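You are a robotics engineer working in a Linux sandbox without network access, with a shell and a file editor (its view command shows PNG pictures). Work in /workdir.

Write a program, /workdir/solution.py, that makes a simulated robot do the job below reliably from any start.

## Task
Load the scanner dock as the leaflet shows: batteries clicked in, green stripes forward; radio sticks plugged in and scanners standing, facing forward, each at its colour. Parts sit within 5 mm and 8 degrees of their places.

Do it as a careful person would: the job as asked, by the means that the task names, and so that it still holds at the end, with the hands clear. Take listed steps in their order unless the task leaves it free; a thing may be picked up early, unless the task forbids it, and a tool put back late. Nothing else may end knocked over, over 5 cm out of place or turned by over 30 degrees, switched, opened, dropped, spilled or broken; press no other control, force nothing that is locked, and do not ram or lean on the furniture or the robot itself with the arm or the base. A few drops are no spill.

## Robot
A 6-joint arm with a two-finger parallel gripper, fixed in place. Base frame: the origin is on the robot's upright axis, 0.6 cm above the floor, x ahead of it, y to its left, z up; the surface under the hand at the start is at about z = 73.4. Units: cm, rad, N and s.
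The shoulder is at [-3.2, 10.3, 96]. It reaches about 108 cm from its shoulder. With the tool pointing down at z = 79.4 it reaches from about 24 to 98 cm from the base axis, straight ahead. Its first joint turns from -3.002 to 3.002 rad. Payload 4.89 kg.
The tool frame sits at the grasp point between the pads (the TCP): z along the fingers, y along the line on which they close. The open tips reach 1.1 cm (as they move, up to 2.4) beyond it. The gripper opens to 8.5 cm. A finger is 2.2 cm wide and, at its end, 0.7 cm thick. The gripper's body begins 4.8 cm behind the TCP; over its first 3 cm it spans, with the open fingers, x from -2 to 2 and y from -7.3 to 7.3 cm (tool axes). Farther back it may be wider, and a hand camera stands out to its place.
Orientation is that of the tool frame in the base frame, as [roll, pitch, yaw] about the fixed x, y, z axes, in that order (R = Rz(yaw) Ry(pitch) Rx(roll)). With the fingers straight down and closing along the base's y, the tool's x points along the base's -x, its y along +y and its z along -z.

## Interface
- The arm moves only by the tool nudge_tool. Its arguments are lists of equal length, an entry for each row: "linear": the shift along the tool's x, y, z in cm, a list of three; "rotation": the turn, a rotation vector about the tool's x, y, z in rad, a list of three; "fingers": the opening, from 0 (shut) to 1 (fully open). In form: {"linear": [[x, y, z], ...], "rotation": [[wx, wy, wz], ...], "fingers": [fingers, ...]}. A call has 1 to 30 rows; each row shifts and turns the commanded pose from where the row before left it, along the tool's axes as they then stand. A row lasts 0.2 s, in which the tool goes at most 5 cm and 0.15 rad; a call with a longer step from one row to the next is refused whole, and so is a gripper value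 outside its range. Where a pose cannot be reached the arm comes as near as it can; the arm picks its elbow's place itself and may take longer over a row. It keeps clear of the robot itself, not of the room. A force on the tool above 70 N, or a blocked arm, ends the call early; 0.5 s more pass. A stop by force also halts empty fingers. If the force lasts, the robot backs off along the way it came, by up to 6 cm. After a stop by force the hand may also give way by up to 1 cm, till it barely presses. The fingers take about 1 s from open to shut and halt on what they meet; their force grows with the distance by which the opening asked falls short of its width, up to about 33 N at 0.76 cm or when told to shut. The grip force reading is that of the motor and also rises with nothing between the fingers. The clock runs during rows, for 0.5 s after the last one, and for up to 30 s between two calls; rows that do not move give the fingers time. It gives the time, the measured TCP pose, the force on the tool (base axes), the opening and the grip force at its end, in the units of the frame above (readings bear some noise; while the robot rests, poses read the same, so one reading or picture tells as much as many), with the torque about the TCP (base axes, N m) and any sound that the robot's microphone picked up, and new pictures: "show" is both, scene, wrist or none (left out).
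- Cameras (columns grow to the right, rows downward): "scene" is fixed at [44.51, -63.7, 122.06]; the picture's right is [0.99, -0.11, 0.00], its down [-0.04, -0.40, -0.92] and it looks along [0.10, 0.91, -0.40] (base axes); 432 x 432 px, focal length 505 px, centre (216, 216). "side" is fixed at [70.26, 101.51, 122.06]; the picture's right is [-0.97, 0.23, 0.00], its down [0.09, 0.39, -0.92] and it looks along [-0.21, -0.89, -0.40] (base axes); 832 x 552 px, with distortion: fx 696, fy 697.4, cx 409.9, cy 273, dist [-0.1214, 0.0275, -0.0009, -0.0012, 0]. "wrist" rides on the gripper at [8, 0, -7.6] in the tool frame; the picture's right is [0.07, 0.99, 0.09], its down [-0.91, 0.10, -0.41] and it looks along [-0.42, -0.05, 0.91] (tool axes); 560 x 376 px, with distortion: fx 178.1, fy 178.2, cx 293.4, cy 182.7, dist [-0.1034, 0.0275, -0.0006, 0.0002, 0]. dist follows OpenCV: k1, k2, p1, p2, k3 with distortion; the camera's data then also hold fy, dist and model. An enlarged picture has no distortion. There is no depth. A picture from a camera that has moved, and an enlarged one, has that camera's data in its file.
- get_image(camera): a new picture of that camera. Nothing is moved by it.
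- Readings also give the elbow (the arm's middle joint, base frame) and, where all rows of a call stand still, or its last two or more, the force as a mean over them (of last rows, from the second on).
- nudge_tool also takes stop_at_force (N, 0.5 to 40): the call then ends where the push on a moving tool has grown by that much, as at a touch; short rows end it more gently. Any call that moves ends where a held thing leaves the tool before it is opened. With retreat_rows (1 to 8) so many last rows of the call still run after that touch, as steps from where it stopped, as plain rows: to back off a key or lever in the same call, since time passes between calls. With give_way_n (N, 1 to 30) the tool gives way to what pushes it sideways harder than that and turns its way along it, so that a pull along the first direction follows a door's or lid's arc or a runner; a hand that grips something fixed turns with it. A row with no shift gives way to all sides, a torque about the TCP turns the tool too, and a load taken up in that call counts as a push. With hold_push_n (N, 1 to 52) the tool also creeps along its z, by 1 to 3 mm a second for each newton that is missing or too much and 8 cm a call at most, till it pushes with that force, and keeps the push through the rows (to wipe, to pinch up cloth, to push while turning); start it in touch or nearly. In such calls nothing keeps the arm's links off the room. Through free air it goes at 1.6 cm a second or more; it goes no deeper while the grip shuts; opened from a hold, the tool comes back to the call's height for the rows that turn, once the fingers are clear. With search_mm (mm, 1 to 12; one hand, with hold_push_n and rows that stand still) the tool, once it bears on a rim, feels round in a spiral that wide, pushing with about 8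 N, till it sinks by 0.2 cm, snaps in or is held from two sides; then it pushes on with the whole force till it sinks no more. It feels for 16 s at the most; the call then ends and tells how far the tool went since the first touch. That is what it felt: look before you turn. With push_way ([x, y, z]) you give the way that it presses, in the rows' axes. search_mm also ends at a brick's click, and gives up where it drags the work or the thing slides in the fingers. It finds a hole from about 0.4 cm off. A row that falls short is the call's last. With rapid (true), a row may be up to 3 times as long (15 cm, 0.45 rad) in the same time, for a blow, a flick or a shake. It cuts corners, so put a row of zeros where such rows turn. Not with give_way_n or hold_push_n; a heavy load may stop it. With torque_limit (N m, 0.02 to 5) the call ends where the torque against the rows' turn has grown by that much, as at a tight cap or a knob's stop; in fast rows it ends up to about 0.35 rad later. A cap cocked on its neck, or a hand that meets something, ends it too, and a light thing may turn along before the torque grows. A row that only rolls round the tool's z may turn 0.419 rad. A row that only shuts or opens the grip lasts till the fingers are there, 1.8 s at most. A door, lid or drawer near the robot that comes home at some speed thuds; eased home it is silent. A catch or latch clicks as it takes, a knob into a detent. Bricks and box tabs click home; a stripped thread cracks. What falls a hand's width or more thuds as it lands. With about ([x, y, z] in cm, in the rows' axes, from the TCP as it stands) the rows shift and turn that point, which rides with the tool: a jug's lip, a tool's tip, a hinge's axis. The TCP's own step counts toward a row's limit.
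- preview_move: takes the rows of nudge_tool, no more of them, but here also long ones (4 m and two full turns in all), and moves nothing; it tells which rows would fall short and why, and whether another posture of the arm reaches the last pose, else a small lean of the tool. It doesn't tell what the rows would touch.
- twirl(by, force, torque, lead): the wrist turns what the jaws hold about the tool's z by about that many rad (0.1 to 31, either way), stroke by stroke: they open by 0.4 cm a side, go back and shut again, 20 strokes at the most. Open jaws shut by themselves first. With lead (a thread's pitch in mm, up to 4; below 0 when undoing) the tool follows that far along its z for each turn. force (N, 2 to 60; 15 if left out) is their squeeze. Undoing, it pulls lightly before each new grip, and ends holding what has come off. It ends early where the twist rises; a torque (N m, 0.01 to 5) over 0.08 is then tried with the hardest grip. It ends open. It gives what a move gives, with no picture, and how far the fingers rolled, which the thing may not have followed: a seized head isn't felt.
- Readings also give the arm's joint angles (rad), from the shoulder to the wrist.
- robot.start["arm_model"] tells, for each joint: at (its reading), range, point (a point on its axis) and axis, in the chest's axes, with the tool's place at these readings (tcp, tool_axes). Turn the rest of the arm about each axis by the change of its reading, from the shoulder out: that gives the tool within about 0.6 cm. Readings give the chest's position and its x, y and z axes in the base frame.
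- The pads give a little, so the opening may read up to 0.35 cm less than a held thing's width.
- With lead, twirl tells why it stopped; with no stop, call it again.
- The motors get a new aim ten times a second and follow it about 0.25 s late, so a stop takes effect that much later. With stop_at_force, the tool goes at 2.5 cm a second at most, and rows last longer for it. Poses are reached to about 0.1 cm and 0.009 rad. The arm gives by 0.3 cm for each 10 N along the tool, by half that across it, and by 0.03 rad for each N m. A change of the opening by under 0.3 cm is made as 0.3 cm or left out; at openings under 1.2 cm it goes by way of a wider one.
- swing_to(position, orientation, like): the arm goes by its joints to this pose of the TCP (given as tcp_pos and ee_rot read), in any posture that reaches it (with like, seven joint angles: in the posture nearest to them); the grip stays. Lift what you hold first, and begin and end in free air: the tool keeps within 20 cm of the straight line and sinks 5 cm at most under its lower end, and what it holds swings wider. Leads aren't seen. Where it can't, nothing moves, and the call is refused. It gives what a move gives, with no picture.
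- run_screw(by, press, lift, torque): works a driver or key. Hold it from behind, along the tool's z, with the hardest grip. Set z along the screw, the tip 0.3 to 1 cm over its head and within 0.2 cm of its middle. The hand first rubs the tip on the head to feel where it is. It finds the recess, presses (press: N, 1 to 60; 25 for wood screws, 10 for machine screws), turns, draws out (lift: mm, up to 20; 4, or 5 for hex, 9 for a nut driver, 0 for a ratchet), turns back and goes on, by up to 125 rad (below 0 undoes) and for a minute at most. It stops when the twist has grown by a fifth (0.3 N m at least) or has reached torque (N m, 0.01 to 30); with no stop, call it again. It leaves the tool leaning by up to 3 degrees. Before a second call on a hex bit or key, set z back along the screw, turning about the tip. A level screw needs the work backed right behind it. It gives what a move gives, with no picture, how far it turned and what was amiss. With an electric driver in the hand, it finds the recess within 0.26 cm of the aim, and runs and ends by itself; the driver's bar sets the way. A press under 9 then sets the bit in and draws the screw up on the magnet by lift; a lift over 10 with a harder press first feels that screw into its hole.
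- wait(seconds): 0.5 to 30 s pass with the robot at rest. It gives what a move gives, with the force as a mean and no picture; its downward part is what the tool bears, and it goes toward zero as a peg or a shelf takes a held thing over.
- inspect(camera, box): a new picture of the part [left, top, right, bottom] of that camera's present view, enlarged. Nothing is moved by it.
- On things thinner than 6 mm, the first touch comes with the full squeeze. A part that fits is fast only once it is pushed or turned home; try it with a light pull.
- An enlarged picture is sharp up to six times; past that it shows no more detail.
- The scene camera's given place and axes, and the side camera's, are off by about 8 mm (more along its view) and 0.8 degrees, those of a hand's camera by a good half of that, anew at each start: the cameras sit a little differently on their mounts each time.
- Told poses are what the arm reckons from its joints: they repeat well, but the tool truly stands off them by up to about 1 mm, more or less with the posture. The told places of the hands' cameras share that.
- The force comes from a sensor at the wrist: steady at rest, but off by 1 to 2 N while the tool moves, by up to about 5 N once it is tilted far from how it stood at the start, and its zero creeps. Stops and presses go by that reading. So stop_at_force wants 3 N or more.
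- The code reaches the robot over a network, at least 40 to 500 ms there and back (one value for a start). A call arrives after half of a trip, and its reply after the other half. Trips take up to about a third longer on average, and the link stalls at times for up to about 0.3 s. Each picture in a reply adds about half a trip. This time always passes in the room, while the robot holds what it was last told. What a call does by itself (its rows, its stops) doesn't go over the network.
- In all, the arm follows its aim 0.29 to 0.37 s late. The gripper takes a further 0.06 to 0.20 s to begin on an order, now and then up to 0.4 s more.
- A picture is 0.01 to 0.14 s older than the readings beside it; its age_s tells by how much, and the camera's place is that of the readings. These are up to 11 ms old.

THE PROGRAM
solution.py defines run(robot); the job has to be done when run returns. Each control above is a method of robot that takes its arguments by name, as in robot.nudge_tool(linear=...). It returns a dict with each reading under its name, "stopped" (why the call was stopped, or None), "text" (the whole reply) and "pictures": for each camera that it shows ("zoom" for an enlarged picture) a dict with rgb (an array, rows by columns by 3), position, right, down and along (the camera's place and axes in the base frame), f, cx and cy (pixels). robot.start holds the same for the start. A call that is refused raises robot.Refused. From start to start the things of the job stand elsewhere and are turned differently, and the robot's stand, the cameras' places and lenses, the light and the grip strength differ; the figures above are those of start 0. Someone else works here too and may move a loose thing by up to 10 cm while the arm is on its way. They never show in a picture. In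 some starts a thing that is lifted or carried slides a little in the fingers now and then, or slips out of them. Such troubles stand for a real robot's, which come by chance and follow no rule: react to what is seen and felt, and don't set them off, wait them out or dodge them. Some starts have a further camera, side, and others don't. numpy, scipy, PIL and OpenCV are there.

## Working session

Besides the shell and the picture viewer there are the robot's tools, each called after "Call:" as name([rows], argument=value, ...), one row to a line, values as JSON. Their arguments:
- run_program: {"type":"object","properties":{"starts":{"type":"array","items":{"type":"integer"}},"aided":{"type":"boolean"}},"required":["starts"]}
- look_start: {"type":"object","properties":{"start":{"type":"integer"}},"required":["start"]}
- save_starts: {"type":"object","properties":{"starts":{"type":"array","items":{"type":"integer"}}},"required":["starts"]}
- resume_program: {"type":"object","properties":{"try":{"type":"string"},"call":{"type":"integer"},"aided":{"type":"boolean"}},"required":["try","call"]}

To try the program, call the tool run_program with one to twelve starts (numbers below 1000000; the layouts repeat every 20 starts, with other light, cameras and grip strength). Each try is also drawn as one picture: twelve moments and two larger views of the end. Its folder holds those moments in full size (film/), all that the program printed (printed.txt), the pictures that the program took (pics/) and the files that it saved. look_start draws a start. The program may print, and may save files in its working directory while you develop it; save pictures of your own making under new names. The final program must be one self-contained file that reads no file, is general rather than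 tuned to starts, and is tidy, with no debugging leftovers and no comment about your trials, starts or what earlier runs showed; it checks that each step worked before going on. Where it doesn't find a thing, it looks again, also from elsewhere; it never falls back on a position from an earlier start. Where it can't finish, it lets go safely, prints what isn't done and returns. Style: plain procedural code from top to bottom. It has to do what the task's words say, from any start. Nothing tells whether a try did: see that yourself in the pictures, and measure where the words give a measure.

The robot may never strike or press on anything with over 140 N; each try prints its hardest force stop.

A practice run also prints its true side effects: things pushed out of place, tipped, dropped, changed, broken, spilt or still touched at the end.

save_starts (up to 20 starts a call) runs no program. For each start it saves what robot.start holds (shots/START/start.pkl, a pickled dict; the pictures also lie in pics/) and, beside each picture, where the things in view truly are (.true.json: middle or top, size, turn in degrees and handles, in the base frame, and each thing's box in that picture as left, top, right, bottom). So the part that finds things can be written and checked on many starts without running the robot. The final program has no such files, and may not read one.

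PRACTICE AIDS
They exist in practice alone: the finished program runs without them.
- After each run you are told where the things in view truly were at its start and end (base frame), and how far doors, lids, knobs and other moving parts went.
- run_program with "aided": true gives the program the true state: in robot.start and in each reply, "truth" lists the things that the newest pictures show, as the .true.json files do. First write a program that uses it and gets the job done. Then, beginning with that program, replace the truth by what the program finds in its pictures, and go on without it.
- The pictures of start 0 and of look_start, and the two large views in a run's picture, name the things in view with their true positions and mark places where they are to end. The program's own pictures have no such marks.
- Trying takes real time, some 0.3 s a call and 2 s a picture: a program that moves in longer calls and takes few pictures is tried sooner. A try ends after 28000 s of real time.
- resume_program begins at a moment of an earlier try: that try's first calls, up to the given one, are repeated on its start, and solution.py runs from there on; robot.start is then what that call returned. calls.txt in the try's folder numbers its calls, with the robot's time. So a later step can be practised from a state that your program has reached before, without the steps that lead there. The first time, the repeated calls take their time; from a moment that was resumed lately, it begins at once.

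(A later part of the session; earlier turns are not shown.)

```bash
cd /workdir && sed -n 1,480p core.py
```

```text
"""Load the scanner dock: three batteries, then two radio sticks, then two scanners.

Things are found by fitting their outlines to pictures from the wrist camera. Poses are 4 x 4
matrices, lengths are in cm. A thing's frame lies in the middle of its foot, and its front is -y.
"""
from itertools import islice, product

import cv2
import numpy as np
from numpy.linalg import inv, norm
from scipy.optimize import least_squares
from scipy.spatial.transform import Rotation

X, Y, Z = np.eye(3)
DARK, YELLOW, BLUE, GREEN, LIGHT, ANY = range(6)
COLOUR_NAMES = {YELLOW: "yellow", BLUE: "blue"}
ROUGH_TABLE_HEIGHT = 74.0
FULL_OPENING = 8.5
PLATE_BRIGHTNESS = 0.88
FIXTURE_SIZES = {"dock": (32, 13.2, 3.2), "tray": (18, 12, 2.6), "holder": (18, 12, 3.4)}
POCKET_FLOOR = 0.6
PLUG_LENGTH = 0.9
RUN_UP = 4.5
POCKETS = {"battery": ("tray", [(-5.4, 3), (0, 3), (5.4, 3)]),
           "stick": ("tray", [(-3.5, -3), (3.5, -3)]),
           "scanner": ("holder", [(-4.8, 0), (4.8, 0)])}
GRIP_POINTS = {"battery": (0, 0, 4.7), "stick": (0, 0, 3.5), "scanner": (0, -1.5, 13.2)}
# For each way to hold a part: its cost, the point between the pads, the axis on which they close, the width.
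HOLDS = {"battery": [(0, (0, 0, 4.7), Y, 2.0), (4, (0, 0, 4.7), X, 3.6), (8, (0, 0, 3.3), Z, 6.6),
                     (12, (0, 0, 1.5), Y, 2.0), (14, (0, 0, 1.5), X, 3.6)],
         "stick": [(0, (0, 0, 3.5), Y, 1.1), (4, (0, 0, 3.5), X, 2.0), (8, (0, 0, 2.45), Z, 4.9),
                   (12, (0, 0, 2.0), Y, 1.1), (14, (0, 0, 2.0), X, 2.0)],
         "scanner": [(0, (0, -1.5, 12.7), X, 5.4), (8, (0, -0.1, 6.3), (0, 0.993, 0.118), 3.3),
                     (12, (0, 0, 2.0), Y, 4.8)]}
DOCK_FRONT = [(x, -3.2, 3.2) for x in (0, -11, 11)]
SLOPES = (0, 20, -20, 40, -40, 60, -60, 90, -90)
DOUBT = 40
SEARCH_STEPS = {"battery": 0.2, "stick": 0.14, "scanner": 0.4}
# For each round of feeling for a hole: the steps along and across the pads, tried either way, and the trial force.
SEARCH_ROUNDS = [(1, 0, 18), (2, 0, 27), (0, 1, 36), (0, 2, 44), (3, 0, 27), (1, 1, 27), (1, -1, 27)]


# ---------------------------------------------------------------- poses

def shift(offset):
    pose = np.eye(4)
    pose[:3, 3] = offset
    return pose


def turn(rotation_vector):
    pose = np.eye(4)
    pose[:3, :3] = Rotation.from_rotvec(rotation_vector).as_matrix()
    return pose


def turn_about(point, rotation_vector):
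    return shift(point) @ turn(rotation_vector) @ shift(-np.asarray(point))


def apply(pose, points):
    return np.asarray(points) @ pose[:3, :3].T + pose[:3, 3]


def rotation_of(pose):
    return Rotation.from_matrix(pose[:3, :3]).as_rotvec()


def heading(vector):
    return np.arctan2(vector[1], vector[0])


def unit(vectors):
    return vectors / (norm(vectors, axis=-1, keepdims=True) + 1e-12)


def swing_between(start, end):
    """The shortest rotation that takes one unit vector to another."""
    return unit(np.cross(start, end)) * np.arccos(np.clip(np.dot(start, end), -1, 1))


def grid(xs, ys, zs):
    return np.stack(np.meshgrid(xs, ys, zs), axis=-1).reshape(-1, 3)


def area_round(centre, radius, step):
    ticks = np.arange(-radius, radius + step / 2, step)
    return centre + grid(ticks, ticks, [0])


def hand_down(yaw, pitch=0.0):
    """The tool pointing down with its camera towards yaw; a negative pitch lowers the camera."""
    return turn(yaw * Z) @ turn(np.pi * X) @ turn(pitch * Y)


# ---------------------------------------------------------------- models of the things

def stations(half_length):
    count = int(np.clip(3 + 5 * half_length, 3, 12))
    return half_length * np.linspace(-0.85, 0.85, count)


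def solid(centre, size, colour, radius=0.0):
    """A box with rounded edges. An edge sample holds point, direction, two normals, radius, colour."""
    centre, half, axes = np.array(centre, float), np.array(size) / 2, np.eye(3)
    core, edges = half - radius, []
    for axis, sign_a, sign_b in product(range(3), (-1, 1), (-1, 1)):
        a, b = sign_a * axes[axis - 2], sign_b * axes[axis - 1]
        for along in stations(core[axis]):
            edges.append([*(centre + (a + b) * core + along * axes[axis]), *axes[axis], *a, *b, radius, colour])
    return {"centre": centre, "half": half, "radius": radius, "colour": colour, "edges": np.array(edges)}


def post(centre, size, radius, slant):
    """A dark round post that slants forward within a box of that size."""
    across, back, up = turn(slant * X)[:3, :3].T
    edges = [[*(centre + along * up), *up, *(a * across), *(b * back), radius, DARK]
             for a, b, along in product((-1, 1), (-1, 1), stations(size[2] / 2))]
    return dict(solid(centre, size, DARK, radius), edges=np.array(edges))


def mark(centre, size, colour, normal):
    """Edge samples of a flat rectangle on a face."""
    half, axes, edges = np.array(size) / 2, np.eye(3), []
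    first, second = np.flatnonzero(half)
    for (axis, other), sign in product([(first, second), (second, first)], (-1, 1)):
        outward = sign * axes[other]
        for along in stations(half[axis]):
            edges.append([*(centre + outward * half + along * axes[axis]), *axes[axis], *normal, *outward, 0, colour])
    return np.array(edges)


def shapes_of(kind, colour):
    """The solids and marks of a kind of thing; the first solid is its main body."""
    if kind == "battery":
        return [solid((0, 0, 3.3), (3.6, 2, 6.6), DARK, 0.23)], [mark((0, -1.01, 5.26), (3, 0, 1.75), GREEN, -Y)]
    if kind == "stick":
        return ([solid((0, 0, 2.9), (2, 1.1, 4), colour, 0.25), solid((0, 0, 0.45), (1.2, 0.45, 0.9), ANY, 0.1)],
                [mark((0, 0.565 * side, 4.03), (1.6, 0, 0.74), ANY, side * Y) for side in (-1, 1)])
    if kind == "scanner":
        return ([solid((0, -1.93, 13.5), (5.4, 9, 4.6), colour, 1.5), solid((0, -6, 13.5), (5.6, 1.4, 4.8), DARK, 0.6),
                 solid((0, 0, 1.8), (4, 4.8, 3.6), DARK, 0.6), post((0, -0.2, 7.4), (3.4, 3.8, 7.6), 1.62, 0.125)],
                [mark((0, -6.72, 13.5), (4, 0, 2.4), ANY, -Y), mark((0, 0.17, 15.86), (1.6, 0.6, 0), ANY, Z)])
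    size = FIXTURE_SIZES[kind]
    if kind != "dock":
        return [solid((0, 0, size[2] / 2), size, DARK)], []
    solids, marks = [dict(solid((0, 0, size[2] / 2), size, LIGHT, 0.6), edges=np.zeros((0, 14)))], []
    for side, tint in ((-1, YELLOW), (1, BLUE)):
        solids.append(solid((12.4 * side, 2.2, 4.9), (5.35, 6.15, 3.4), tint))
        marks.append(mark((5.5 * side, -3.6, 3.23), (4, 3.2, 0), tint, Z))
        marks.append(mark((5.5 * side, -3.6, 3.23), (2.6, 2, 0), LIGHT, Z))
    for x in (-5.4, 0, 5.4):
        solids.append(solid((x, 3.2, 4.5), (4.6, 3.02, 2.6), DARK))
        marks.append(mark((x, 1.67, 4.39), (2.4, 0, 0.87), GREEN, -Y))
    return solids, marks


def new_thing(name, kind, colour=DARK, pose=np.eye(4), stands_in=None):
    solids, marks = shapes_of(kind, colour)
    boxes = np.array([[s["centre"] - s["half"], s["centre"] + s["half"]] for s in solids])
    insets = np.array([[[inset], [-inset]] for inset in (0.02 + 0.45 * s["radius"] for s in solids)])
    return {"name": name, "kind": kind, "colour": colour, "pose": pose, "stands_in": stands_in,
            "solids": solids, "marks": marks, "boxes": boxes, "opaque": boxes + insets,
            "clicked": False, "lost": False}


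def hand_boxes(opening):
    """Opposite corners, in the tool frame, of boxes around fingers, links, body, camera and wrist."""
    tip, inner = finger_reach(opening), opening / 2
    finger = [[(-1.1, inner, tip - 3.8), (1.1, inner + 0.75, tip)],
              [(-0.8, inner + 0.7, tip - 4.0), (0.8, inner + 1.5, tip - 0.5)],
              [(-2, inner, tip - 5.5), (2, inner + 2.6, tip - 3.5)],
              [(-2, inner, -9), (2, min(inner + 4.2, 7.3), tip - 5.5)]]
    body = [[(-2, -4, -7.8), (2, 4, -4.8)], [(-6.2, -3.9, -19), (3.9, 3.9, -7.6)],
            [(6.3, -2, -11.5), (11, 2, -7.7)], [(-6, -6, -30), (6, 6, -19)]]
    return np.concatenate([finger, np.multiply(finger, (1, -1, 1)), body])


def finger_reach(opening):
    return np.interp(opening, (0, 2, 5.4, 7, FULL_OPENING), (2.4, 2.35, 2.0, 1.6, 1.1))


def box_points(boxes, count=2):
    """A grid of points through each of the boxes."""
    shares = grid(*[np.linspace(0, 1, count)] * 3)
    return (boxes[:, :1] + shares * (boxes[:, 1:] - boxes[:, :1])).reshape(-1, 3)


def middle(thing):
    return apply(thing["pose"], thing["solids"][0]["centre"])


def resting(part, attitude, spot):
    """The pose in which a part with that attitude rests on the spot."""
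    corners = apply(attitude, box_points(part["boxes"]))
    return shift(spot - np.append(corners[:, :2].mean(axis=0), corners[:, 2].min())) @ attitude


def lying(face, slope=0.0):
    """The attitude of a part on one of its four sides, its top end raised by the slope."""
    return turn((np.pi / 2 - slope) * X) @ turn(face * np.pi / 2 * Z)


def contents(job, fixture):
    return [thing for thing in job["things"].values() if thing["stands_in"] == fixture["name"]]


def others(job, part):
    return [thing for thing in job["things"].values() if not part or thing["name"] != part["name"]]


def inside(things, points, margin):
    """Which of the points lie within the margin of one of the things."""
    found = np.zeros(len(points), bool)
    for thing in things:
        x, y, z = apply(inv(thing["pose"]), points).T
        for low, high in thing["boxes"] + [[-margin], [margin]]:
            found |= (low[0] < x) & (x < high[0]) & (low[1] < y) & (y < high[1]) & (low[2] < z) & (z < high[2])
    return found


def set_pose(job, thing, pose):
    """Note a thing's new pose; what stands in it goes along."""
    change = pose @ inv(thing["pose"])
    for moved in [thing, *contents(job, thing)]:
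        moved["pose"] = change @ moved["pose"]


# ---------------------------------------------------------------- moving the arm

def tool_pose(reading):
    pose = shift(reading["tcp_pos"])
    pose[:3, :3] = Rotation.from_euler("xyz", reading["ee_rot"]).as_matrix()
    return pose


def arm_dimensions(start):
    model = start["arm_model"]
    point, axis = np.array(model["point"]), np.array(model["axis"])
    return {"base": point[0] + start["chest position"],
            "offset": (point[5] - point[0]) @ axis[1],
            "span": sum(norm(np.cross(point[b] - point[a], axis[1])) for a, b in ((1, 3), (3, 4))),
            "wrist": abs((point[6] - point[5]) @ axis[5]),
            "hand": (model["tcp"] - point[5]) @ axis[6]}


def posture(job, pose):
    """For a tool pose: how far the arm could still stretch, the last joint's angle, the sideways lean."""
    arm, rot = job["arm"], pose[:3, :3]
    wrist = pose[:3, 3] - arm["hand"] * rot[:, 2] - arm["base"]
    swing = heading(wrist) - np.arcsin(min(arm["offset"] / norm(wrist[:2]), 1))
    across = turn(swing * Z)[:3, 1]
    link = unit(np.cross(rot[:, 2], across))
    spare = arm["span"] - norm(np.cross(wrist - arm["wrist"] * link, across))
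    return spare, np.arctan2(link @ rot[:, 1], -link @ rot[:, 0]), abs(rot[:, 2] @ across)


def cramped(job, pose):
    """Whether the arm would meet the robot's own body."""
    return posture(job, pose)[0] > 50 or norm(pose[:2, 3]) < 38


def reachable(job, pose):
    spare, roll, lean = posture(job, pose)
    return spare > 1.0 and abs(roll) < 2.96 and lean < 0.9 and not cramped(job, pose)


def within_reach(job, pose):
    """The pose, shifted towards the robot or away from it as far as the arm demands."""
    outward = unit(pose[:3, 3] * (1, 1, 0))
    for _ in range(60):
        if posture(job, pose)[0] > 1.0 and not cramped(job, pose):
            break
        pose = shift((0.5 if cramped(job, pose) else -0.5) * outward) @ pose
    return pose


def run_rows(job, poses, **options):
    """Take the tool through the poses, one row each, and keep track of what it holds.

    Rows count from the pose last commanded, the aim, about which the measured pose scatters a little.
    """
    steps = [inv(a) @ b for a, b in zip([job["aim"], *poses], poses)]
    reply = job["robot"].nudge_tool(linear=[step[:3, 3].round(6).tolist() for step in steps],
                                    rotation=[rotation_of(step).round(6).tolist() for step in steps],
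                                    fingers=[job["opening"] / FULL_OPENING] * len(steps), **options)
    job["tool"], job["width"] = tool_pose(reply), reply["width"]
    miss = (poses[-1] - job["tool"])[:3, 3]
    job["aim"] = job["tool"] if reply["stopped"] or norm(miss) > 0.15 else shift(0.6 * miss) @ job["tool"]
    part = job["held"]
    if part:
        part["pose"] = job["tool"] @ part["in_hand"]
        part["clicked"] |= any(sound in str(reply.get("heard")) for sound in ("snap", "click"))
        if reply["width"] < part["gripped_width"] - 0.4 or "left the tool" in (reply["stopped"] or ""):
            job["held"] = None
            raise RuntimeError("it slipped out of the fingers")
    return reply


def line(job, start, goal, pace):
    """Poses along a straight line, turning the way round that the last joint allows."""
    yaw, goal_yaw = heading(start[:3, 1]), heading(goal[:3, 1])
    lean = turn(-yaw * Z) @ turn(rotation_of(start))
    tipping = rotation_of(inv(lean) @ turn(-goal_yaw * Z) @ goal)
    spin = goal_yaw - yaw
    spin -= 2 * np.pi * np.round((spin + posture(job, goal)[1] - posture(job, start)[1]) / (2 * np.pi))
    way = goal[:3, 3] - start[:3, 3]
    count = int(max(norm(way) / pace, (abs(spin) + norm(tipping)) / 0.13)) + 1
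    return [shift(start[:3, 3] + share * way) @ turn((yaw + share * spin) * Z) @ lean @ turn(share * tipping)
            for share in np.arange(1, count + 1) / count]


def move(job, goal, pace=4.0, **options):
    """Go straight to the goal through free air."""
    for _ in range(6):
        poses = line(job, job["aim"], goal, pace)
        reply = run_rows(job, poses[:30], **options)
        if reply["stopped"]:
            raise RuntimeError("the arm was " + reply["stopped"])
        if len(poses) <= 30 and norm(job["tool"][:3, 3] - goal[:3, 3]) < 0.5:
            return
    raise RuntimeError("the arm did not reach its goal")


def descend(job, goal):
    """Come down to the goal, and stop at anything that has got in the way."""
    move(job, goal, pace=1.0, stop_at_force=12)


def feel_towards(job, goal, force, pace=0.5):
    """Go slowly to the goal; tell whether something was touched on the way."""
    pace = max(pace, norm((goal - job["tool"])[:3, 3]) / 29)
    return bool(run_rows(job, line(job, job["aim"], goal, pace), stop_at_force=force)["stopped"])


def set_fingers(job, opening):
    job["opening"] = opening
    run_rows(job, [job["aim"]] * 2)


def hang(job, pose):
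    """How far the hand and its load reach below the TCP."""
    points = box_points(hand_boxes(job["width"]))
    if job["held"]:
        points = np.vstack([points, apply(job["held"]["in_hand"], box_points(job["held"]["boxes"]))])
    return max(2.4, -(points @ pose[2, :3]).min())


def skyline(job, start, end):
    """The height of the tallest thing near the way between two points."""
    way, top = np.linspace(start[:2], end[:2], 20), job["table"]
    for thing in others(job, job["held"]):
        points = apply(thing["pose"], box_points(thing["boxes"], 3))
        near = norm(points[:, None, :2] - way, axis=2).min(axis=1) < 13
        top = points[near, 2].max(initial=top)
    return top


def overhang(job, pose):
    """How far the hand reaches into the space behind the row of things, where the leaflet leans."""
    if not job["leaflet"]:
        return 0.0
    foot, normal = job["leaflet"]
    return max(0.0, ((apply(pose, box_points(hand_boxes(4.0)[4:])) - foot) @ normal).max())


def collides(job, pose, openings, margin, part=None):
    """Whether the hand at this pose would come within the margin of the table or of any thing but the part."""
    points = apply(pose, np.vstack([box_points(hand_boxes(opening), 5) for opening in openings]))
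    return points[:, 2].min() < job["table"] + margin or inside(others(job, part), points, margin).any()


def travel(job, goal):
    """Rise above all that is in the way, cross over with the hand upright, and come down to the goal."""
    start = job["tool"]
    upright = [shift(pose[:3, 3]) @ hand_down(heading(pose[:3, 1]) + np.pi / 2) for pose in (start, goal)]
    stops = [start, goal] if norm(rotation_of(inv(start) @ goal)) < 0.3 else [start, *upright, goal]
    nearest = min(line(job, *upright, 4.0), key=lambda pose: norm(pose[:2, 3]))
    if cramped(job, nearest):
        stops = [start, upright[0], nearest, upright[1], goal]
    height = skyline(job, start[:3, 3], goal[:3, 3]) + 2.5 + max(hang(job, pose) for pose in stops)
    for pose in stops:
        stop = within_reach(job, shift(max(height - pose[2, 3], 0) * Z) @ pose)
        change = inv(job["tool"]) @ stop
        if norm(change[:3, 3]) > 0.5 or norm(rotation_of(change)) > 0.05:
            move(job, stop)
    if norm(job["tool"][:3, 3] - goal[:3, 3]) > 0.2:
        descend(job, goal)


# ---------------------------------------------------------------- pictures

def camera_pose(picture):
    pose = shift(picture["position"])
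    axes = np.column_stack([picture["right"], picture["down"], picture["along"]])
    pose[:3, :3] = Rotation.from_matrix(axes).as_matrix()
    return pose


def white_of(rgb):
    """The colour of the pale table, against which all other colours are judged."""
    pixels = rgb.reshape(-1, 3).astype(np.float32)
    level = pixels.min(axis=1)
    low, high = np.percentile(level, (70, 92))
    return np.median(pixels[(level >= low) & (level <= high)], axis=0)


def ramp(values, zero, one):
    return np.clip((values - zero) / (one - zero), 0, 1)


def colour_maps(image):
    """How well each pixel fits each of the colours, from 0 to 1."""
    red, green, blue = np.moveaxis(image, 2, 0)
    level = image.max(axis=2) + 0.05
    maps = np.ones((ANY + 1, *level.shape), np.float32)
    maps[YELLOW] = ramp((np.minimum(red, 1.2 * green) - blue) / level, 0.2, 0.35)
    maps[BLUE] = ramp((blue - np.maximum(red, green)) / level, 0.14, 0.25)
    maps[GREEN] = ramp((green - np.maximum(red, blue)) / level, 0.08, 0.18)
    maps[DARK] = ramp(level, 0.8, 0.6) * ramp(np.ptp(image, axis=2) / level, 0.36, 0.22) * (1 - maps[GREEN])
    maps[LIGHT] = 1 - maps[:LIGHT].max(axis=0)
    return maps


def develop(job, picture):
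    """Turn an enlarged wrist picture into a view that things can be fitted to."""
    image = cv2.GaussianBlur(picture["rgb"].astype(np.float32), (0, 0), 0.8) / job["white"]
    return {"image": image, "colours": colour_maps(job["dimming"] * cv2.GaussianBlur(image, (0, 0), 0.8)),
            "grain": np.median(norm(image[:, 2:] - image[:, :-2], axis=2)),
            "camera": camera_pose(picture), "f": picture["f"],
            "centre": np.array([picture["cx"], picture["cy"]]) - 0.5,
            "tool": job["tool"], "width": job["width"]}


def look(job, point, radius):
    """A view of what lies within about that radius of the point."""
    lens = job["lens"]
    seen = apply(inv(job["tool"] @ job["mount"]), point)
    ray = seen[:2] / seen[2]
    k1, k2 = lens.get("dist", (0, 0))[:2]
    pixel = ray * (1 + k1 * (ray @ ray) + k2 * (ray @ ray) ** 2) * lens["f"] + (lens["cx"], lens["cy"])
    size = np.array(lens["rgb"].shape[1::-1])
    half = size * np.clip(radius / seen[2] * lens["f"] / size[1], 0.09, 0.45)
    pixel = np.clip(pixel, half, size - half)
    box = np.concatenate([pixel - half, pixel + half]).round().astype(int).tolist()
    return develop(job, job["robot"].inspect(camera="wrist", box=box)["pictures"]["zoom"])


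def vantage(job, point, yaws, height, pitches=(0, -0.3, -0.6)):
    """A free tool pose at least that far above the point, from which the camera sees it past the fingers."""
    yaws = [*yaws, heading(job["arm"]["base"] - point)]
    for rise, pitch, yaw in product((height, height + 6, max(height, 24)), pitches, yaws):
        pose = shift(point) @ hand_down(yaw, pitch) @ shift((0.25 * rise - 6, 0, -rise))
        if reachable(job, pose) and overhang(job, pose) < 2 and not collides(job, pose, [job["opening"]], 2):
            break
    return within_reach(job, pose)


def look_from(job, pose, point, radius):
    travel(job, pose)
    return look(job, point, radius)


# ---------------------------------------------------------------- fitting models to views

def project(job, view, points):
    seen = apply(inv(view["camera"] @ job["mount_error"]), points)
    return seen[..., :2] / np.maximum(seen[..., 2:], 0.1) * view["f"] + view["centre"]


def read(image, pixels):
    index = np.clip(np.rint(pixels).astype(int), 0, np.array(image.shape[1::-1]) - 1)
    return image[index[..., 1], index[..., 0]]


def read_colour(view, pixels, colours):
    index = np.clip(np.rint(pixels).astype(int), 0, np.array(view["image"].shape[1::-1]) - 1)
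    return view["colours"][colours, index[..., 1], index[..., 0]]
```

```bash
cd /workdir && sed -n 480,960p core.py
```

```text
def in_picture(view, pixels):
    return ((pixels > 3) & (pixels < np.array(view["image"].shape[1::-1]) - 4)).all(axis=-1)


def hidden(points, eye, pose, boxes, up_to=1.0):
    """Which of the points have one of the boxes in their line of sight, up to that share of the way to the eye."""
    back = inv(pose)
    points = apply(back, points)[:, None, None]
    shares = (boxes - points) / (apply(back, eye) - points + 1e-9)
    enter, leave = shares.min(axis=2).max(axis=2), shares.max(axis=2).min(axis=2)
    return (np.minimum(leave, up_to) > np.maximum(enter, 0)).any(axis=1)


def outline(thing, eye, soft_edges):
    """Points on the edges of a thing that face the eye: place, direction, outward way and colour within."""
    rot, eye = thing["pose"][:3, :3], apply(inv(thing["pose"]), eye)
    edges = np.vstack([s["edges"] for s in thing["solids"]] + thing["marks"])
    flat = np.arange(len(edges)) >= sum(len(s["edges"]) for s in thing["solids"])
    point, along, a, b, radius = edges[:, :3], edges[:, 3:6], edges[:, 6:9], edges[:, 9:12], edges[:, 12]
    over_a, over_b = ((eye - point) * a).sum(axis=1), ((eye - point) * b).sum(axis=1)
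    sees_a, sees_b = over_a > radius, over_b > radius
    graze = np.arccos(np.minimum(radius / np.hypot(over_a, over_b), 1))
    angle = np.where(sees_a & sees_b, np.pi / 4, np.arctan2(over_b, over_a) + np.where(sees_a, graze, -graze))
    angle = np.where(flat, np.pi / 2, angle)[:, None]
    outward = np.cos(angle) * a + np.sin(angle) * b
    shown = np.where(soft_edges | (radius == 0), sees_a | sees_b, sees_a ^ sees_b)
    shown = np.where(flat, over_a > 0.2 * norm(eye - point, axis=1), shown)
    point = apply(thing["pose"], point + radius[:, None] * outward)
    return np.column_stack([point, along @ rot.T, outward @ rot.T, edges[:, 13]])[shown]


def visible_edges(job, view, group, soft_edges=False):
    """The outline of a group of things, less what is hidden: points, their normals in the picture, colours."""
    eye = (view["camera"] @ job["mount_error"])[:3, 3]
    edges = np.vstack([outline(thing, eye, soft_edges) for thing in group])
    edges = edges[in_picture(view, project(job, view, edges[:, :3]))]
    edges = edges[~hidden(edges[:, :3], eye, view["tool"], hand_boxes(view["width"] + 0.1), up_to=0.8)]
    if job["held"] and job["held"]["name"] != group[0]["name"]:
        edges = edges[~hidden(edges[:, :3], eye, job["held"]["pose"], job["held"]["boxes"])]
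    for thing in {**job["things"], **{thing["name"]: thing for thing in group}}.values():
        edges = edges[~hidden(edges[:, :3], eye, thing["pose"], thing["opaque"])]
    pixels = project(job, view, edges[:, :3])
    normals = unit(project(job, view, edges[:, :3] + 0.01 * edges[:, 3:6]) - pixels)[:, ::-1] * (1, -1)
    outward = project(job, view, edges[:, :3] + 0.01 * edges[:, 6:9]) - pixels
    normals[(normals * outward).sum(axis=1) < 0] *= -1
    return edges[:, :3], normals, edges[:, 9].astype(int)


def edge_gaps(job, view, thing, reach):
    """Points of a thing's outline, their normals, and how many pixels off the pictured edge lies (or nan)."""
    points, normals, colours = visible_edges(job, view, [thing])
    if not len(points):
        return points, normals, np.zeros(0)
    reach = max(3, round(reach * view["f"] / norm(points.mean(axis=0) - view["camera"][:3, 3])))
    steps = np.arange(-reach - 3, reach + 3.1, 0.5)
    comb = project(job, view, points)[:, None] + steps[:, None] * normals[:, None]
    sideways = normals[:, None, ::-1] * (1, -1)
    profile = np.mean([cv2.remap(view["image"], (comb + k * sideways).astype(np.float32), None, cv2.INTER_LINEAR,
                                 borderMode=cv2.BORDER_REPLICATE) for k in (-3, -1.5, 0, 1.5, 3)], axis=0)
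    slope = norm(profile[:, 7:-3] - profile[:, 3:-7], axis=2)
    before, here, after = slope[:, :-2], slope[:, 1:-1], slope[:, 2:]
    fit = read_colour(view, comb, colours[:, None])
    inner, outer, steps = fit[:, :-12], fit[:, 12:], steps[6:-6]
    peak = (here >= before) & (here > after) & (here > max(1.5 * view["grain"], 0.02)) & (inner > 0.4)
    merit = peak * np.sqrt(here) * inner * (1 - 0.6 * outer) * np.exp(-(steps / reach) ** 2)
    best = np.arange(len(points)), merit.argmax(axis=1)
    bend = np.minimum(before[best] - 2 * here[best] + after[best], -1e-6)
    gaps = steps[best[1]] + 0.25 * (before[best] - after[best]) / bend
    return points, normals, np.where(merit[best] > 0, gaps, np.nan)


def support(job, thing, views, doubt=4):
    """The share of a thing's outline that the views bear out; the doubt counts against a thing barely in sight."""
    gaps = np.concatenate([edge_gaps(job, view, thing, 0)[2] for view in views])
    return (np.abs(gaps) < 1.6).sum() / (len(gaps) + doubt)


def edge_equations(job, view, thing, reach):
    """How each gap shrinks as the thing moves (own axes) and as the camera moves, and the gaps."""
    points, normals, gaps = edge_gaps(job, view, thing, reach)
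    found = ~np.isnan(gaps)
    points, normals, gaps = points[found], normals[found], gaps[found]
    camera = view["camera"] @ job["mount_error"]
    seen = apply(inv(camera), points)
    scale = view["f"] / seen[:, 2:]
    pull = np.column_stack([normals, -(normals * seen[:, :2]).sum(axis=1) / seen[:, 2]]) * scale
    own_pull = pull @ camera[:3, :3].T @ thing["pose"][:3, :3]
    lever = (points - middle(thing)) @ thing["pose"][:3, :3]
    return np.column_stack([own_pull, np.cross(lever, own_pull), -pull, -np.cross(seen, pull), gaps, scale])


def refine(job, thing, views, spread, reach=0.4, mount_spread=(1e-6,) * 6):
    """Fit a thing's pose to the views. The spread says how far it may shift and turn along its own axes."""
    stiffness = 1 / np.square([*spread, *mount_spread])
    pivot, moved = thing["solids"][0]["centre"], np.zeros(12)
    for reach in np.geomspace(reach, 0.06, 7):
        table = np.vstack([edge_equations(job, view, thing, reach) for view in views])
        slopes, gaps, tolerance = table[:, :12], table[:, 12], np.maximum(0.3 * reach * table[:, 13], 0.7)
        step = np.zeros(12)
        for _ in range(8):
            weighted = slopes.T / (1 + ((gaps - slopes @ step) / tolerance) ** 2) / tolerance ** 2
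            step = np.linalg.solve(weighted @ slopes + np.diag(stiffness), weighted @ gaps - stiffness * moved)
        moved += step
        set_pose(job, thing, thing["pose"] @ shift(step[:3]) @ turn_about(pivot, step[3:6]))
        job["mount_error"] = job["mount_error"] @ shift(step[6:9]) @ turn(step[9:])
    return support(job, thing, views)


def rough_scores(job, group, views, offsets, slack, doubt=8):
    """How well the views match the group when it is shifted by each offset, give or take the slack."""
    total, count = np.zeros(len(offsets)), doubt
    for view in views:
        points, normals, colours = visible_edges(job, view, group, soft_edges=True)
        margin = normals * max(1.5, slack * view["f"] / norm(middle(group[0]) - view["camera"][:3, 3]))
        pixels = project(job, view, points + offsets[:, None])
        inner, outer = read(view["image"], pixels - margin), read(view["image"], pixels + margin)
        contrast = ramp(norm(inner - outer, axis=2) / (norm(inner, axis=2) + 0.1), 0.03, 0.25)
        total += (contrast * read_colour(view, pixels - margin, colours)).sum(axis=1)
        count += len(points)
    return total / count


def unmarked(thing):
    """The thing without the marks whose side is not known beforehand."""
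    return dict(thing, marks=[]) if thing["kind"] == "battery" else dict(thing)


def placed(group, change):
    return [dict(thing, pose=change @ thing["pose"]) for thing in group]


def detect(job, group, views, spots, step):
    """Slide and spin a group of things over the spots; give the best matches as (score, change of pose)."""
    probes = [(apply(thing["pose"], s["centre"]), s["colour"], s["half"].min())
              for thing in group for s in thing["solids"][:None if thing is group[0] else 1]
              if s["colour"] < GREEN]
    probes.sort(key=lambda probe: -probe[1])
    pivot, centre = probes[0][0], spots.mean(axis=0)
    masks = [(point, view, colour_mask(view, colour, size, centre, beyond_edge=colour == DARK and point is not pivot))
             for point, colour, size in probes for view in views]
    spots = spots * (1, 1, 0) + pivot[2] * Z
    corners = np.vstack([apply(thing["pose"], box_points(thing["boxes"])) for thing in group])
    turns = int(np.clip(4 * norm((corners - pivot)[:, :2], axis=1).max() / step, 16, 200))
    matches = []
    for yaw in np.linspace(0, 2 * np.pi, turns, endpoint=False):
        spin, left = turn(yaw * Z) @ shift(-pivot), spots
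        for point, view, mask in masks:
            left = left[read(mask, project(job, view, left + apply(spin, point))) > 0]
        tiles = np.round((left - centre)[:, :2] / 8) @ (1, 1000)
        for tile in np.unique(tiles):
            near = left[tiles == tile]
            seed = near.mean(axis=0)
            scores = rough_scores(job, placed(group, shift(seed) @ spin), views, near - seed, 0.7 * step, DOUBT)
            matches.append((scores.max(), shift(near[scores.argmax()]) @ spin))
    return sorted(matches, key=lambda match: -match[0])


def colour_mask(view, colour, size, place, beyond_edge):
    """Where a solid of that colour and size may be in the view. Parts may cover what is dark, and a rim a colour."""
    radius = size * view["f"] / norm(place - view["camera"][:3, 3])
    mask = (view["colours"][[DARK, YELLOW, BLUE] if colour == DARK else [colour]].max(axis=0) > 0.5).astype(np.uint8)
    grow, shrink = (np.ones((2 * int(share * radius) + 1,) * 2) for share in (1.5, 1.5 if colour == DARK else 0.9))
    return np.pad(cv2.erode(cv2.dilate(mask, grow), shrink)[1:-1, 1:-1], 1, constant_values=beyond_edge)


# ---------------------------------------------------------------- finding the dock, tray and holder

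FLAT_ON_TABLE = (1, 1, 0.002, 0.0002, 0.0002, 0.1)
NEAR_THE_TABLE = (1, 1, 0.05, 0.0002, 0.0002, 0.1)
AT_ANY_HEIGHT = (1, 1, 2, 0.0002, 0.0002, 0.1)
FREE = (0.3, 0.3, 0.3, 0.1, 0.1, 0.1)
MOUNT_SPREAD = (0.6, 0.6, 0.6, 0.01, 0.01, 0.01)


def stocked(job, kind):
    """The ways in which a fixture may be filled, each as a group of things."""
    if kind in job["things"]:
        fixture = job["things"][kind]
        return [[fixture, *contents(job, fixture)], [fixture]]
    fixture, groups = new_thing(kind, kind, pose=shift(job["table"] * Z)), []
    for colours in ((YELLOW, BLUE), (BLUE, YELLOW))[:1 if kind == "dock" else 2]:
        group = [fixture]
        for part_kind, (home, pockets) in POCKETS.items():
            for number, pocket in enumerate(pockets if home == kind else []):
                colour = DARK if part_kind == "battery" else colours[number]
                name = f"{COLOUR_NAMES[colour]} {part_kind}" if colour != DARK else f"battery {number + 1}"
                group.append(new_thing(name, part_kind, colour, fixture["pose"] @ shift((*pocket, POCKET_FLOOR)), kind))
        groups.append(group)
    return groups


def match_fixture(job, kind, view, centre, radius):
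    """The fixture and its contents as they stand in the view, or None. A known one cannot have gone far."""
    known = job["things"].get(kind)
    spots = area_round(middle(known), 28 if kind == "dock" else 18, 0.5) if known else area_round(centre, radius, 0.5)
    matches = [(score, change, group) for group in stocked(job, kind)
               for score, change in detect(job, list(map(unmarked, group)), [view], spots, 0.5)
               if not known or norm(rotation_of(change)) < 1.5]
    score, change, group = max(matches, key=lambda match: match[0], default=(0, None, None))
    if score < 0.35:
        return None
    group = placed(group, change)
    things = [thing for thing in job["things"].values() if thing["stands_in"] != kind] + group
    trial_job = dict(job, things={thing["name"]: thing for thing in things})
    share = refine(trial_job, group[0], [view], FLAT_ON_TABLE if job["calibrated"] else AT_ANY_HEIGHT, 1.0)
    return group if share > 0.5 else None


def remeasure(job, fixture, views):
    """Fit a fixture at its noted pose or a little off. Tell whether it is still there, as far as the views can show."""
    if sum(len(visible_edges(job, view, [fixture])[0]) for view in views) < 50:
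        return True
    trial_job = dict(job, things={thing["name"]: thing for thing in others(job, fixture)})
    trial = dict(fixture, name="trial")
    share = refine(trial_job, trial, views, NEAR_THE_TABLE)
    if share < 0.8:
        spins = np.outer(np.linspace(-0.15, 0.15, 7), Z)
        near = nearby_matches(trial_job, trial, views, 0 * Z, spins, area_round(0 * Z, 2, 0.25), 0.2)
        nudged_share, nudged = best_fit(trial_job, near[:2], views, NEAR_THE_TABLE, 0.4)
        if nudged_share > share + 0.1:
            share, trial = nudged_share - 0.1, nudged
    if share > 0.55:
        set_pose(job, fixture, trial["pose"])
    return share > 0.55


def find_fixture(job, kind, view, centre):
    """If a fixture shows in a wide view, make sure of it from above, and note it with its contents."""
    group = match_fixture(job, kind, view, centre, 40)
    if group:
        centre = np.mean([middle(thing) for thing in group], axis=0)
        pose = vantage(job, centre, [], 26, pitches=(-0.3, -0.6))
        view = look_from(job, pose, centre, FIXTURE_SIZES[kind][0] / 2 + 6)
        group = match_fixture(job, kind, view, centre, 20)
    if group and kind in job["things"]:
        set_pose(job, job["things"][kind], group[0]["pose"])
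    elif group:
        job["things"].update((thing["name"], thing) for thing in group)
    return bool(group)


def survey(job, kinds):
    """Look over the table from high up, from one place after another. Tell whether these fixtures were found."""
    base, missing = job["arm"]["base"] * (1, 1, 0), list(kinds)
    known = job["things"].get(kinds[0], job["things"].get("dock"))
    first = heading((known["pose"] if known else job["tool"])[:3, 3] - base)
    for radius, swing in product((74, 62), (0, -0.4, 0.4, -0.8, 0.8, -1.2, 1.2, -1.6, 1.6)):
        bearing = np.clip(first, -1.1, 1.1) + swing
        if abs(bearing) < 1.25:
            centre = base + apply(turn(bearing * Z), (radius, 0, job["table"]))
            pose = vantage(job, centre, [bearing + np.pi], 38, pitches=[(54 - radius) / 60])
            view = look_from(job, pose, centre, 25)
            missing = [kind for kind in missing if not find_fixture(job, kind, view, centre)]
            if not missing:
                return True
    return False


def disagreement(mount_error, sightings):
    """How far apart the sightings of the same points lie if the camera is off by that shift and turn."""
    error = shift(mount_error[:3]) @ turn(mount_error[3:])
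    places = np.array([apply(camera @ error, points) for camera, points in sightings])
    return np.append(places - places.mean(axis=0), 0.05 * mount_error / MOUNT_SPREAD)


def align_roughly(job, dock, views):
    """Find the dock in each view by itself, and set the camera's error and the dock so that these agree."""
    sightings = []
    for view in views:
        near = nearby_matches(job, dock, [view], 0 * Z, np.outer((-0.04, 0, 0.04), Z), area_round(0 * Z, 4, 0.25), 0.3)
        _, trial = best_fit(job, near, [view], AT_ANY_HEIGHT, 0.8)
        sightings.append((view["camera"], apply(inv(view["camera"]) @ trial["pose"], DOCK_FRONT)))
    error = least_squares(disagreement, np.zeros(6), args=[sightings], loss="soft_l1", f_scale=0.3).x
    job["mount_error"] = shift(error[:3]) @ turn(error[3:])
    front = np.median([apply(camera @ job["mount_error"], points[0]) for camera, points in sightings], axis=0)
    dock["pose"] = shift(front - apply(dock["pose"], DOCK_FRONT[0])) @ dock["pose"]


def calibrate(job):
    """View the dock from several sides to learn the table's height, the light and how the camera truly sits."""
    dock = job["things"]["dock"]
    centre = apply(dock["pose"], (0, 0, 4))
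    yaw = heading(job["arm"]["base"] - centre)
    views = [look_from(job, vantage(job, centre, [yaw + swing], height, pitches=[pitch]), centre, 11)
             for swing, height, pitch in ((0, 28, 0), (1.5, 15, 0), (0, 15, -0.5), (0, 12, 0), (-1.7, 15, 0))]
    align_roughly(job, dock, views)
    for reach in (0.8, 0.3):
        refine(job, dock, views, AT_ANY_HEIGHT, reach, MOUNT_SPREAD)
    if min(support(job, dock, [view]) for view in views) > 0.5:
        plate = np.vstack([read(view["image"], project(job, view, apply(dock["pose"], DOCK_FRONT))) for view in views])
        job["white"] = job["white"] * np.median(plate.max(axis=1)) / PLATE_BRIGHTNESS
        job["table"], job["calibrated"] = dock["pose"][2, 3], True
    else:
        job["mount_error"] = np.eye(4)


def backwards(job):
    """The level direction across the row of fixtures, away from the robot."""
    dock, tray, holder = (job["things"][kind]["pose"][:3, 3] for kind in FIXTURE_SIZES)
    across = unit(np.cross(holder - tray, Z))
    return across * np.sign(across @ (dock - job["arm"]["base"]))


def find_everything(job):
    for _ in range(3):
        if not survey(job, ["dock"]):
            raise LookupError("could not find the dock")
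        calibrate(job)
        if job["calibrated"]:
            break
        job["things"].clear()
    else:
        raise RuntimeError("the views of the dock do not agree")
    if not survey(job, ["tray", "holder"]):
        raise LookupError("could not find the holders with the parts")
    job["leaflet"] = (job["things"]["dock"]["pose"][:3, 3] + 10 * backwards(job), unit(backwards(job) - 0.5 * Z))
    record_table(job)


# ---------------------------------------------------------------- finding a part

def nearby_matches(job, part, views, pivot, rotations, offsets, slack):
    """For each rotation about the pivot, the part at the offset that matches the views best; best first."""
    matches = []
    for rotation in rotations:
        swing = turn_about(apply(part["pose"], pivot), rotation)
        scores = rough_scores(job, placed([part], swing), views, offsets, slack)
        scores -= 0.02 * norm(offsets, axis=1) + 0.2 * norm(rotation)
        matches.append((scores.max(), *placed([part], shift(offsets[scores.argmax()]) @ swing)))
    return [thing for _, thing in sorted(matches, key=lambda match: -match[0])]


def best_fit(job, trials, views, spread, reach):
    """Refine each trial pose of a part; give the best one's support and that trial."""
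    fits = [(refine(job, trial, views, spread, reach), trial) for trial in trials]
    return max(fits, key=lambda fit: fit[0], default=(0, None))


def fit_level(job, part, views):
    """Fit the part as resting squarely on the face that it is nearest to resting on."""
    axis = np.abs(part["pose"][2, :3]).argmax()
    up = part["pose"][:3, axis] * np.sign(part["pose"][2, axis])
    trials = placed([part], turn_about(middle(part), swing_between(up, Z)))
    return best_fit(job, trials, views, (0.3, 0.3, 0.3, *(0.015 + 0.1 * np.eye(3)[axis])), 0.4)


def leaning_matches(job, part, views):
    """The best matches of a part that leans and sticks out of its hole, or that lies askew if it is in none."""
    ticks, leans = np.linspace(-1.2, 1.2, 9), np.linspace(-0.36, 0.36, 7)
    if part["stands_in"]:
        pivot, rotations, offsets = 0 * Z, grid(leans, leans, [0]), grid(ticks, ticks, np.arange(-0.6, 2.8, 0.3))
    else:
        pivot, rotations, offsets = part["solids"][0]["centre"], grid(*[1.4 * leans] * 3), grid(ticks, ticks, ticks)
    return nearby_matches(job, part, views, pivot, rotations, offsets, 0.25)[:8]


def fit_part(job, part, views):
    """Fit a part near its noted pose, or leaning there, and settle which way round it is."""
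    near = nearby_matches(job, unmarked(part), views, 0 * Z, [0 * Z], area_round(0 * Z, 0.8, 0.2), 0.15)
    share, trial = fit_level(job, near[0], views)
    if share < 0.75:
        leaning_share, leaning = best_fit(job, near + leaning_matches(job, unmarked(part), views), views, FREE, 0.6)
        if leaning_share > share + 0.1:
            share, trial = leaning_share - 0.1, leaning
    if share < 0.5 or support(job, trial, views, DOUBT) < 0.3 or not vacant(job, part, trial["pose"]):
        return False
    flips = {"battery": (0 * Z, Z, X, Y), "stick": (0 * Z, X), "scanner": (0 * Z, Y)}[part["kind"]]
    turned = [dict(part, pose=trial["pose"] @ turn_about(part["solids"][0]["centre"], np.pi * axis)) for axis in flips]
    evidence = stripe_share if part["kind"] == "battery" else support
    part["pose"] = max(turned, key=lambda thing: evidence(job, thing, views) + 0.05 * (thing is turned[0]))["pose"]
    part["front_known"] = part["kind"] != "battery" or stripe_share(job, part, views) > 0.4
    if part["kind"] == "battery" and part["front_known"]:
        refine(job, part, views, (0.1, 0.1, 0.1, 0.01, 0.01, 0.01), 0.15)
    return True


def stripe_share(job, battery, views):
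    """How much of a battery's stripe shows green in the best of the views."""
    shares = []
    for view in views:
        points, normals, colours = visible_edges(job, view, [battery])
        pixels = (project(job, view, points) - 3 * normals)[colours == GREEN]
        shares.append(read_colour(view, pixels, GREEN).sum() / len(battery["marks"][0]))
    return max(shares)


def look_from_two_sides(job, point, aside, height, radius):
    inward = heading(job["arm"]["base"] - point)
    yaws = sorted(heading(aside) + np.array([-np.pi, np.pi]) / 2, key=lambda yaw: -np.cos(yaw - inward))
    return [look_from(job, vantage(job, point + way * aside, yaws, height), point, radius) for way in (-1, 1)]


def crosswise(job, point):
    """The level direction across the line from the robot to the point."""
    return unit(np.cross(Z, point - job["arm"]["base"]))


def examine(job, part):
    """View a part closely from two sides and measure its pose. Tell whether it is there."""
    pose = part["pose"]
    standing = pose[2, 2] > 0.8
    point = apply(pose, GRIP_POINTS[part["kind"]] if standing else part["boxes"].reshape(-1, 3).mean(axis=0))
    if part["kind"] == "scanner":
        views = look_from_two_sides(job, point, 5 * crosswise(job, point), *((11, 7) if standing else (16, 10)))
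    else:
        faces = pose[:3, 1] if abs(pose[2, 1]) < 0.7 else crosswise(job, point)
        views = look_from_two_sides(job, point, 9 * unit(faces * (1, 1, 0)), 9, 5)
    return fit_part(job, part, views)


def without_known_edges(job, part, view):
    """The view with nothing dark on the fingers or along other dark things' edges, lest these pass for the part.

    Green counts as dark here, since from afar a battery's stripe seems to reach its edges.
    """
    keep = np.ones(view["image"].shape[:2], np.float32)
    rims = [mark((*pocket, 2.62), (3.85, 2.25, 0), DARK, Z) for pocket in POCKETS["battery"][1]]
    points, _, edge_colours = visible_edges(job, view, [*others(job, part), dict(job["things"]["tray"], marks=rims)])
    for pixel in project(job, view, points[edge_colours == DARK]):
        cv2.circle(keep, pixel.round().astype(int).tolist(), 4, 0, -1)
    for box in hand_boxes(view["width"])[[0, 1, 2, 4, 5, 6]] + [[-0.3], [0.3]]:
        corners = project(job, view, apply(view["tool"], box_points(box[None])))
        cv2.fillConvexPoly(keep, cv2.convexHull(corners.astype(np.int32)), 0)
    colours = view["colours"].copy()
    colours[DARK] = keep * np.minimum(colours[DARK] + colours[GREEN], 1)
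    return dict(view, colours=colours)


def only_changes(job, view, earlier, centre):
    """The view with no colour left where an earlier view from that place showed the same."""
    corners = [project(job, each, area_round(centre, 15, 30)).astype(np.float32) for each in (earlier, view)]
    before = cv2.warpPerspective(earlier["image"], cv2.getPerspectiveTransform(*corners), view["image"].shape[1::-1],
                                 borderMode=cv2.BORDER_REPLICATE)
    now, before = (np.log(cv2.GaussianBlur(image, (0, 0), 1.0) + 0.05) for image in (view["image"], before))
    before += np.median(now - before, axis=(0, 1))
    beyond = np.maximum(now - cv2.dilate(before, np.ones((3, 3))), cv2.erode(before, np.ones((3, 3))) - now)
    changed = cv2.dilate(cv2.erode(beyond.max(axis=2), np.ones((5, 5))), np.ones((19, 19))) > 0.07
    return dict(view, colours=view["colours"] * changed)


def distinct(trials):
    """The trial poses of a part, less those that fill much the same space as an earlier one."""
    spaces = []
    for trial in trials:
        corners = apply(trial["pose"], box_points(trial["boxes"]))
        if all(norm(corners[:, None] - space, axis=2).min(axis=1).max() > 1.2 for space in spaces):
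            spaces.append(corners)
            yield trial


def match_fallen(job, part, views, centre):
    """The likeliest poses of the part as it lies or leans on the table or on other things, each with its support."""
    step, faces = {"battery": (0.4, 2), "stick": (0.3, 2), "scanner": (0.7, 4)}[part["kind"]]
    slopes = [np.radians(slope) for slope in SLOPES if slope >= 0 or part["kind"] != "battery"]
    things, matches = others(job, part), []
    for floor in job["table"] + np.arange(0, 10, 4 * step):
        spots = area_round(np.append(centre[:2], floor), 24, step)
        borne = inside(things, spots, 5 if part["kind"] == "scanner" else 1) | (floor == job["table"])
        spots = spots[borne & ~inside(things, spots + 1.3 * Z, -1)]
        for face, slope in product(range(faces), slopes if len(spots) else []):
            group = [dict(unmarked(part), pose=resting(part, lying(face, slope), floor * Z))]
            matches += [(score, *placed(group, change)) for score, change in detect(job, group, views, spots, step)]
    trials = (trial for _, trial in sorted(matches, key=lambda match: -match[0]) if vacant(job, part, trial["pose"]))
    fits = []
    for trial in islice(distinct(trials), 25):
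        refine(job, trial, views, FREE, 1.5 * step)
        if vacant(job, part, trial["pose"]):
            fits.append(dict(trial, support=support(job, trial, views, DOUBT)))
    return list(distinct(sorted(fits, key=lambda fit: -fit["support"])))[:3]


def vacant(job, part, pose):
    """Whether there is room for the part at that pose."""
    things, points = others(job, part), apply(pose, box_points(part["opaque"], 5))
    buried = points[:, 2].min() < job["table"] - 0.8 or inside(things, [middle(dict(part, pose=pose))], -0.5)[0]
    return not buried and not inside([thing for thing in things if thing["kind"] in POCKETS], points, -0.3).any()


def look_widely(job, centre, height):
    job["opening"] = FULL_OPENING
```

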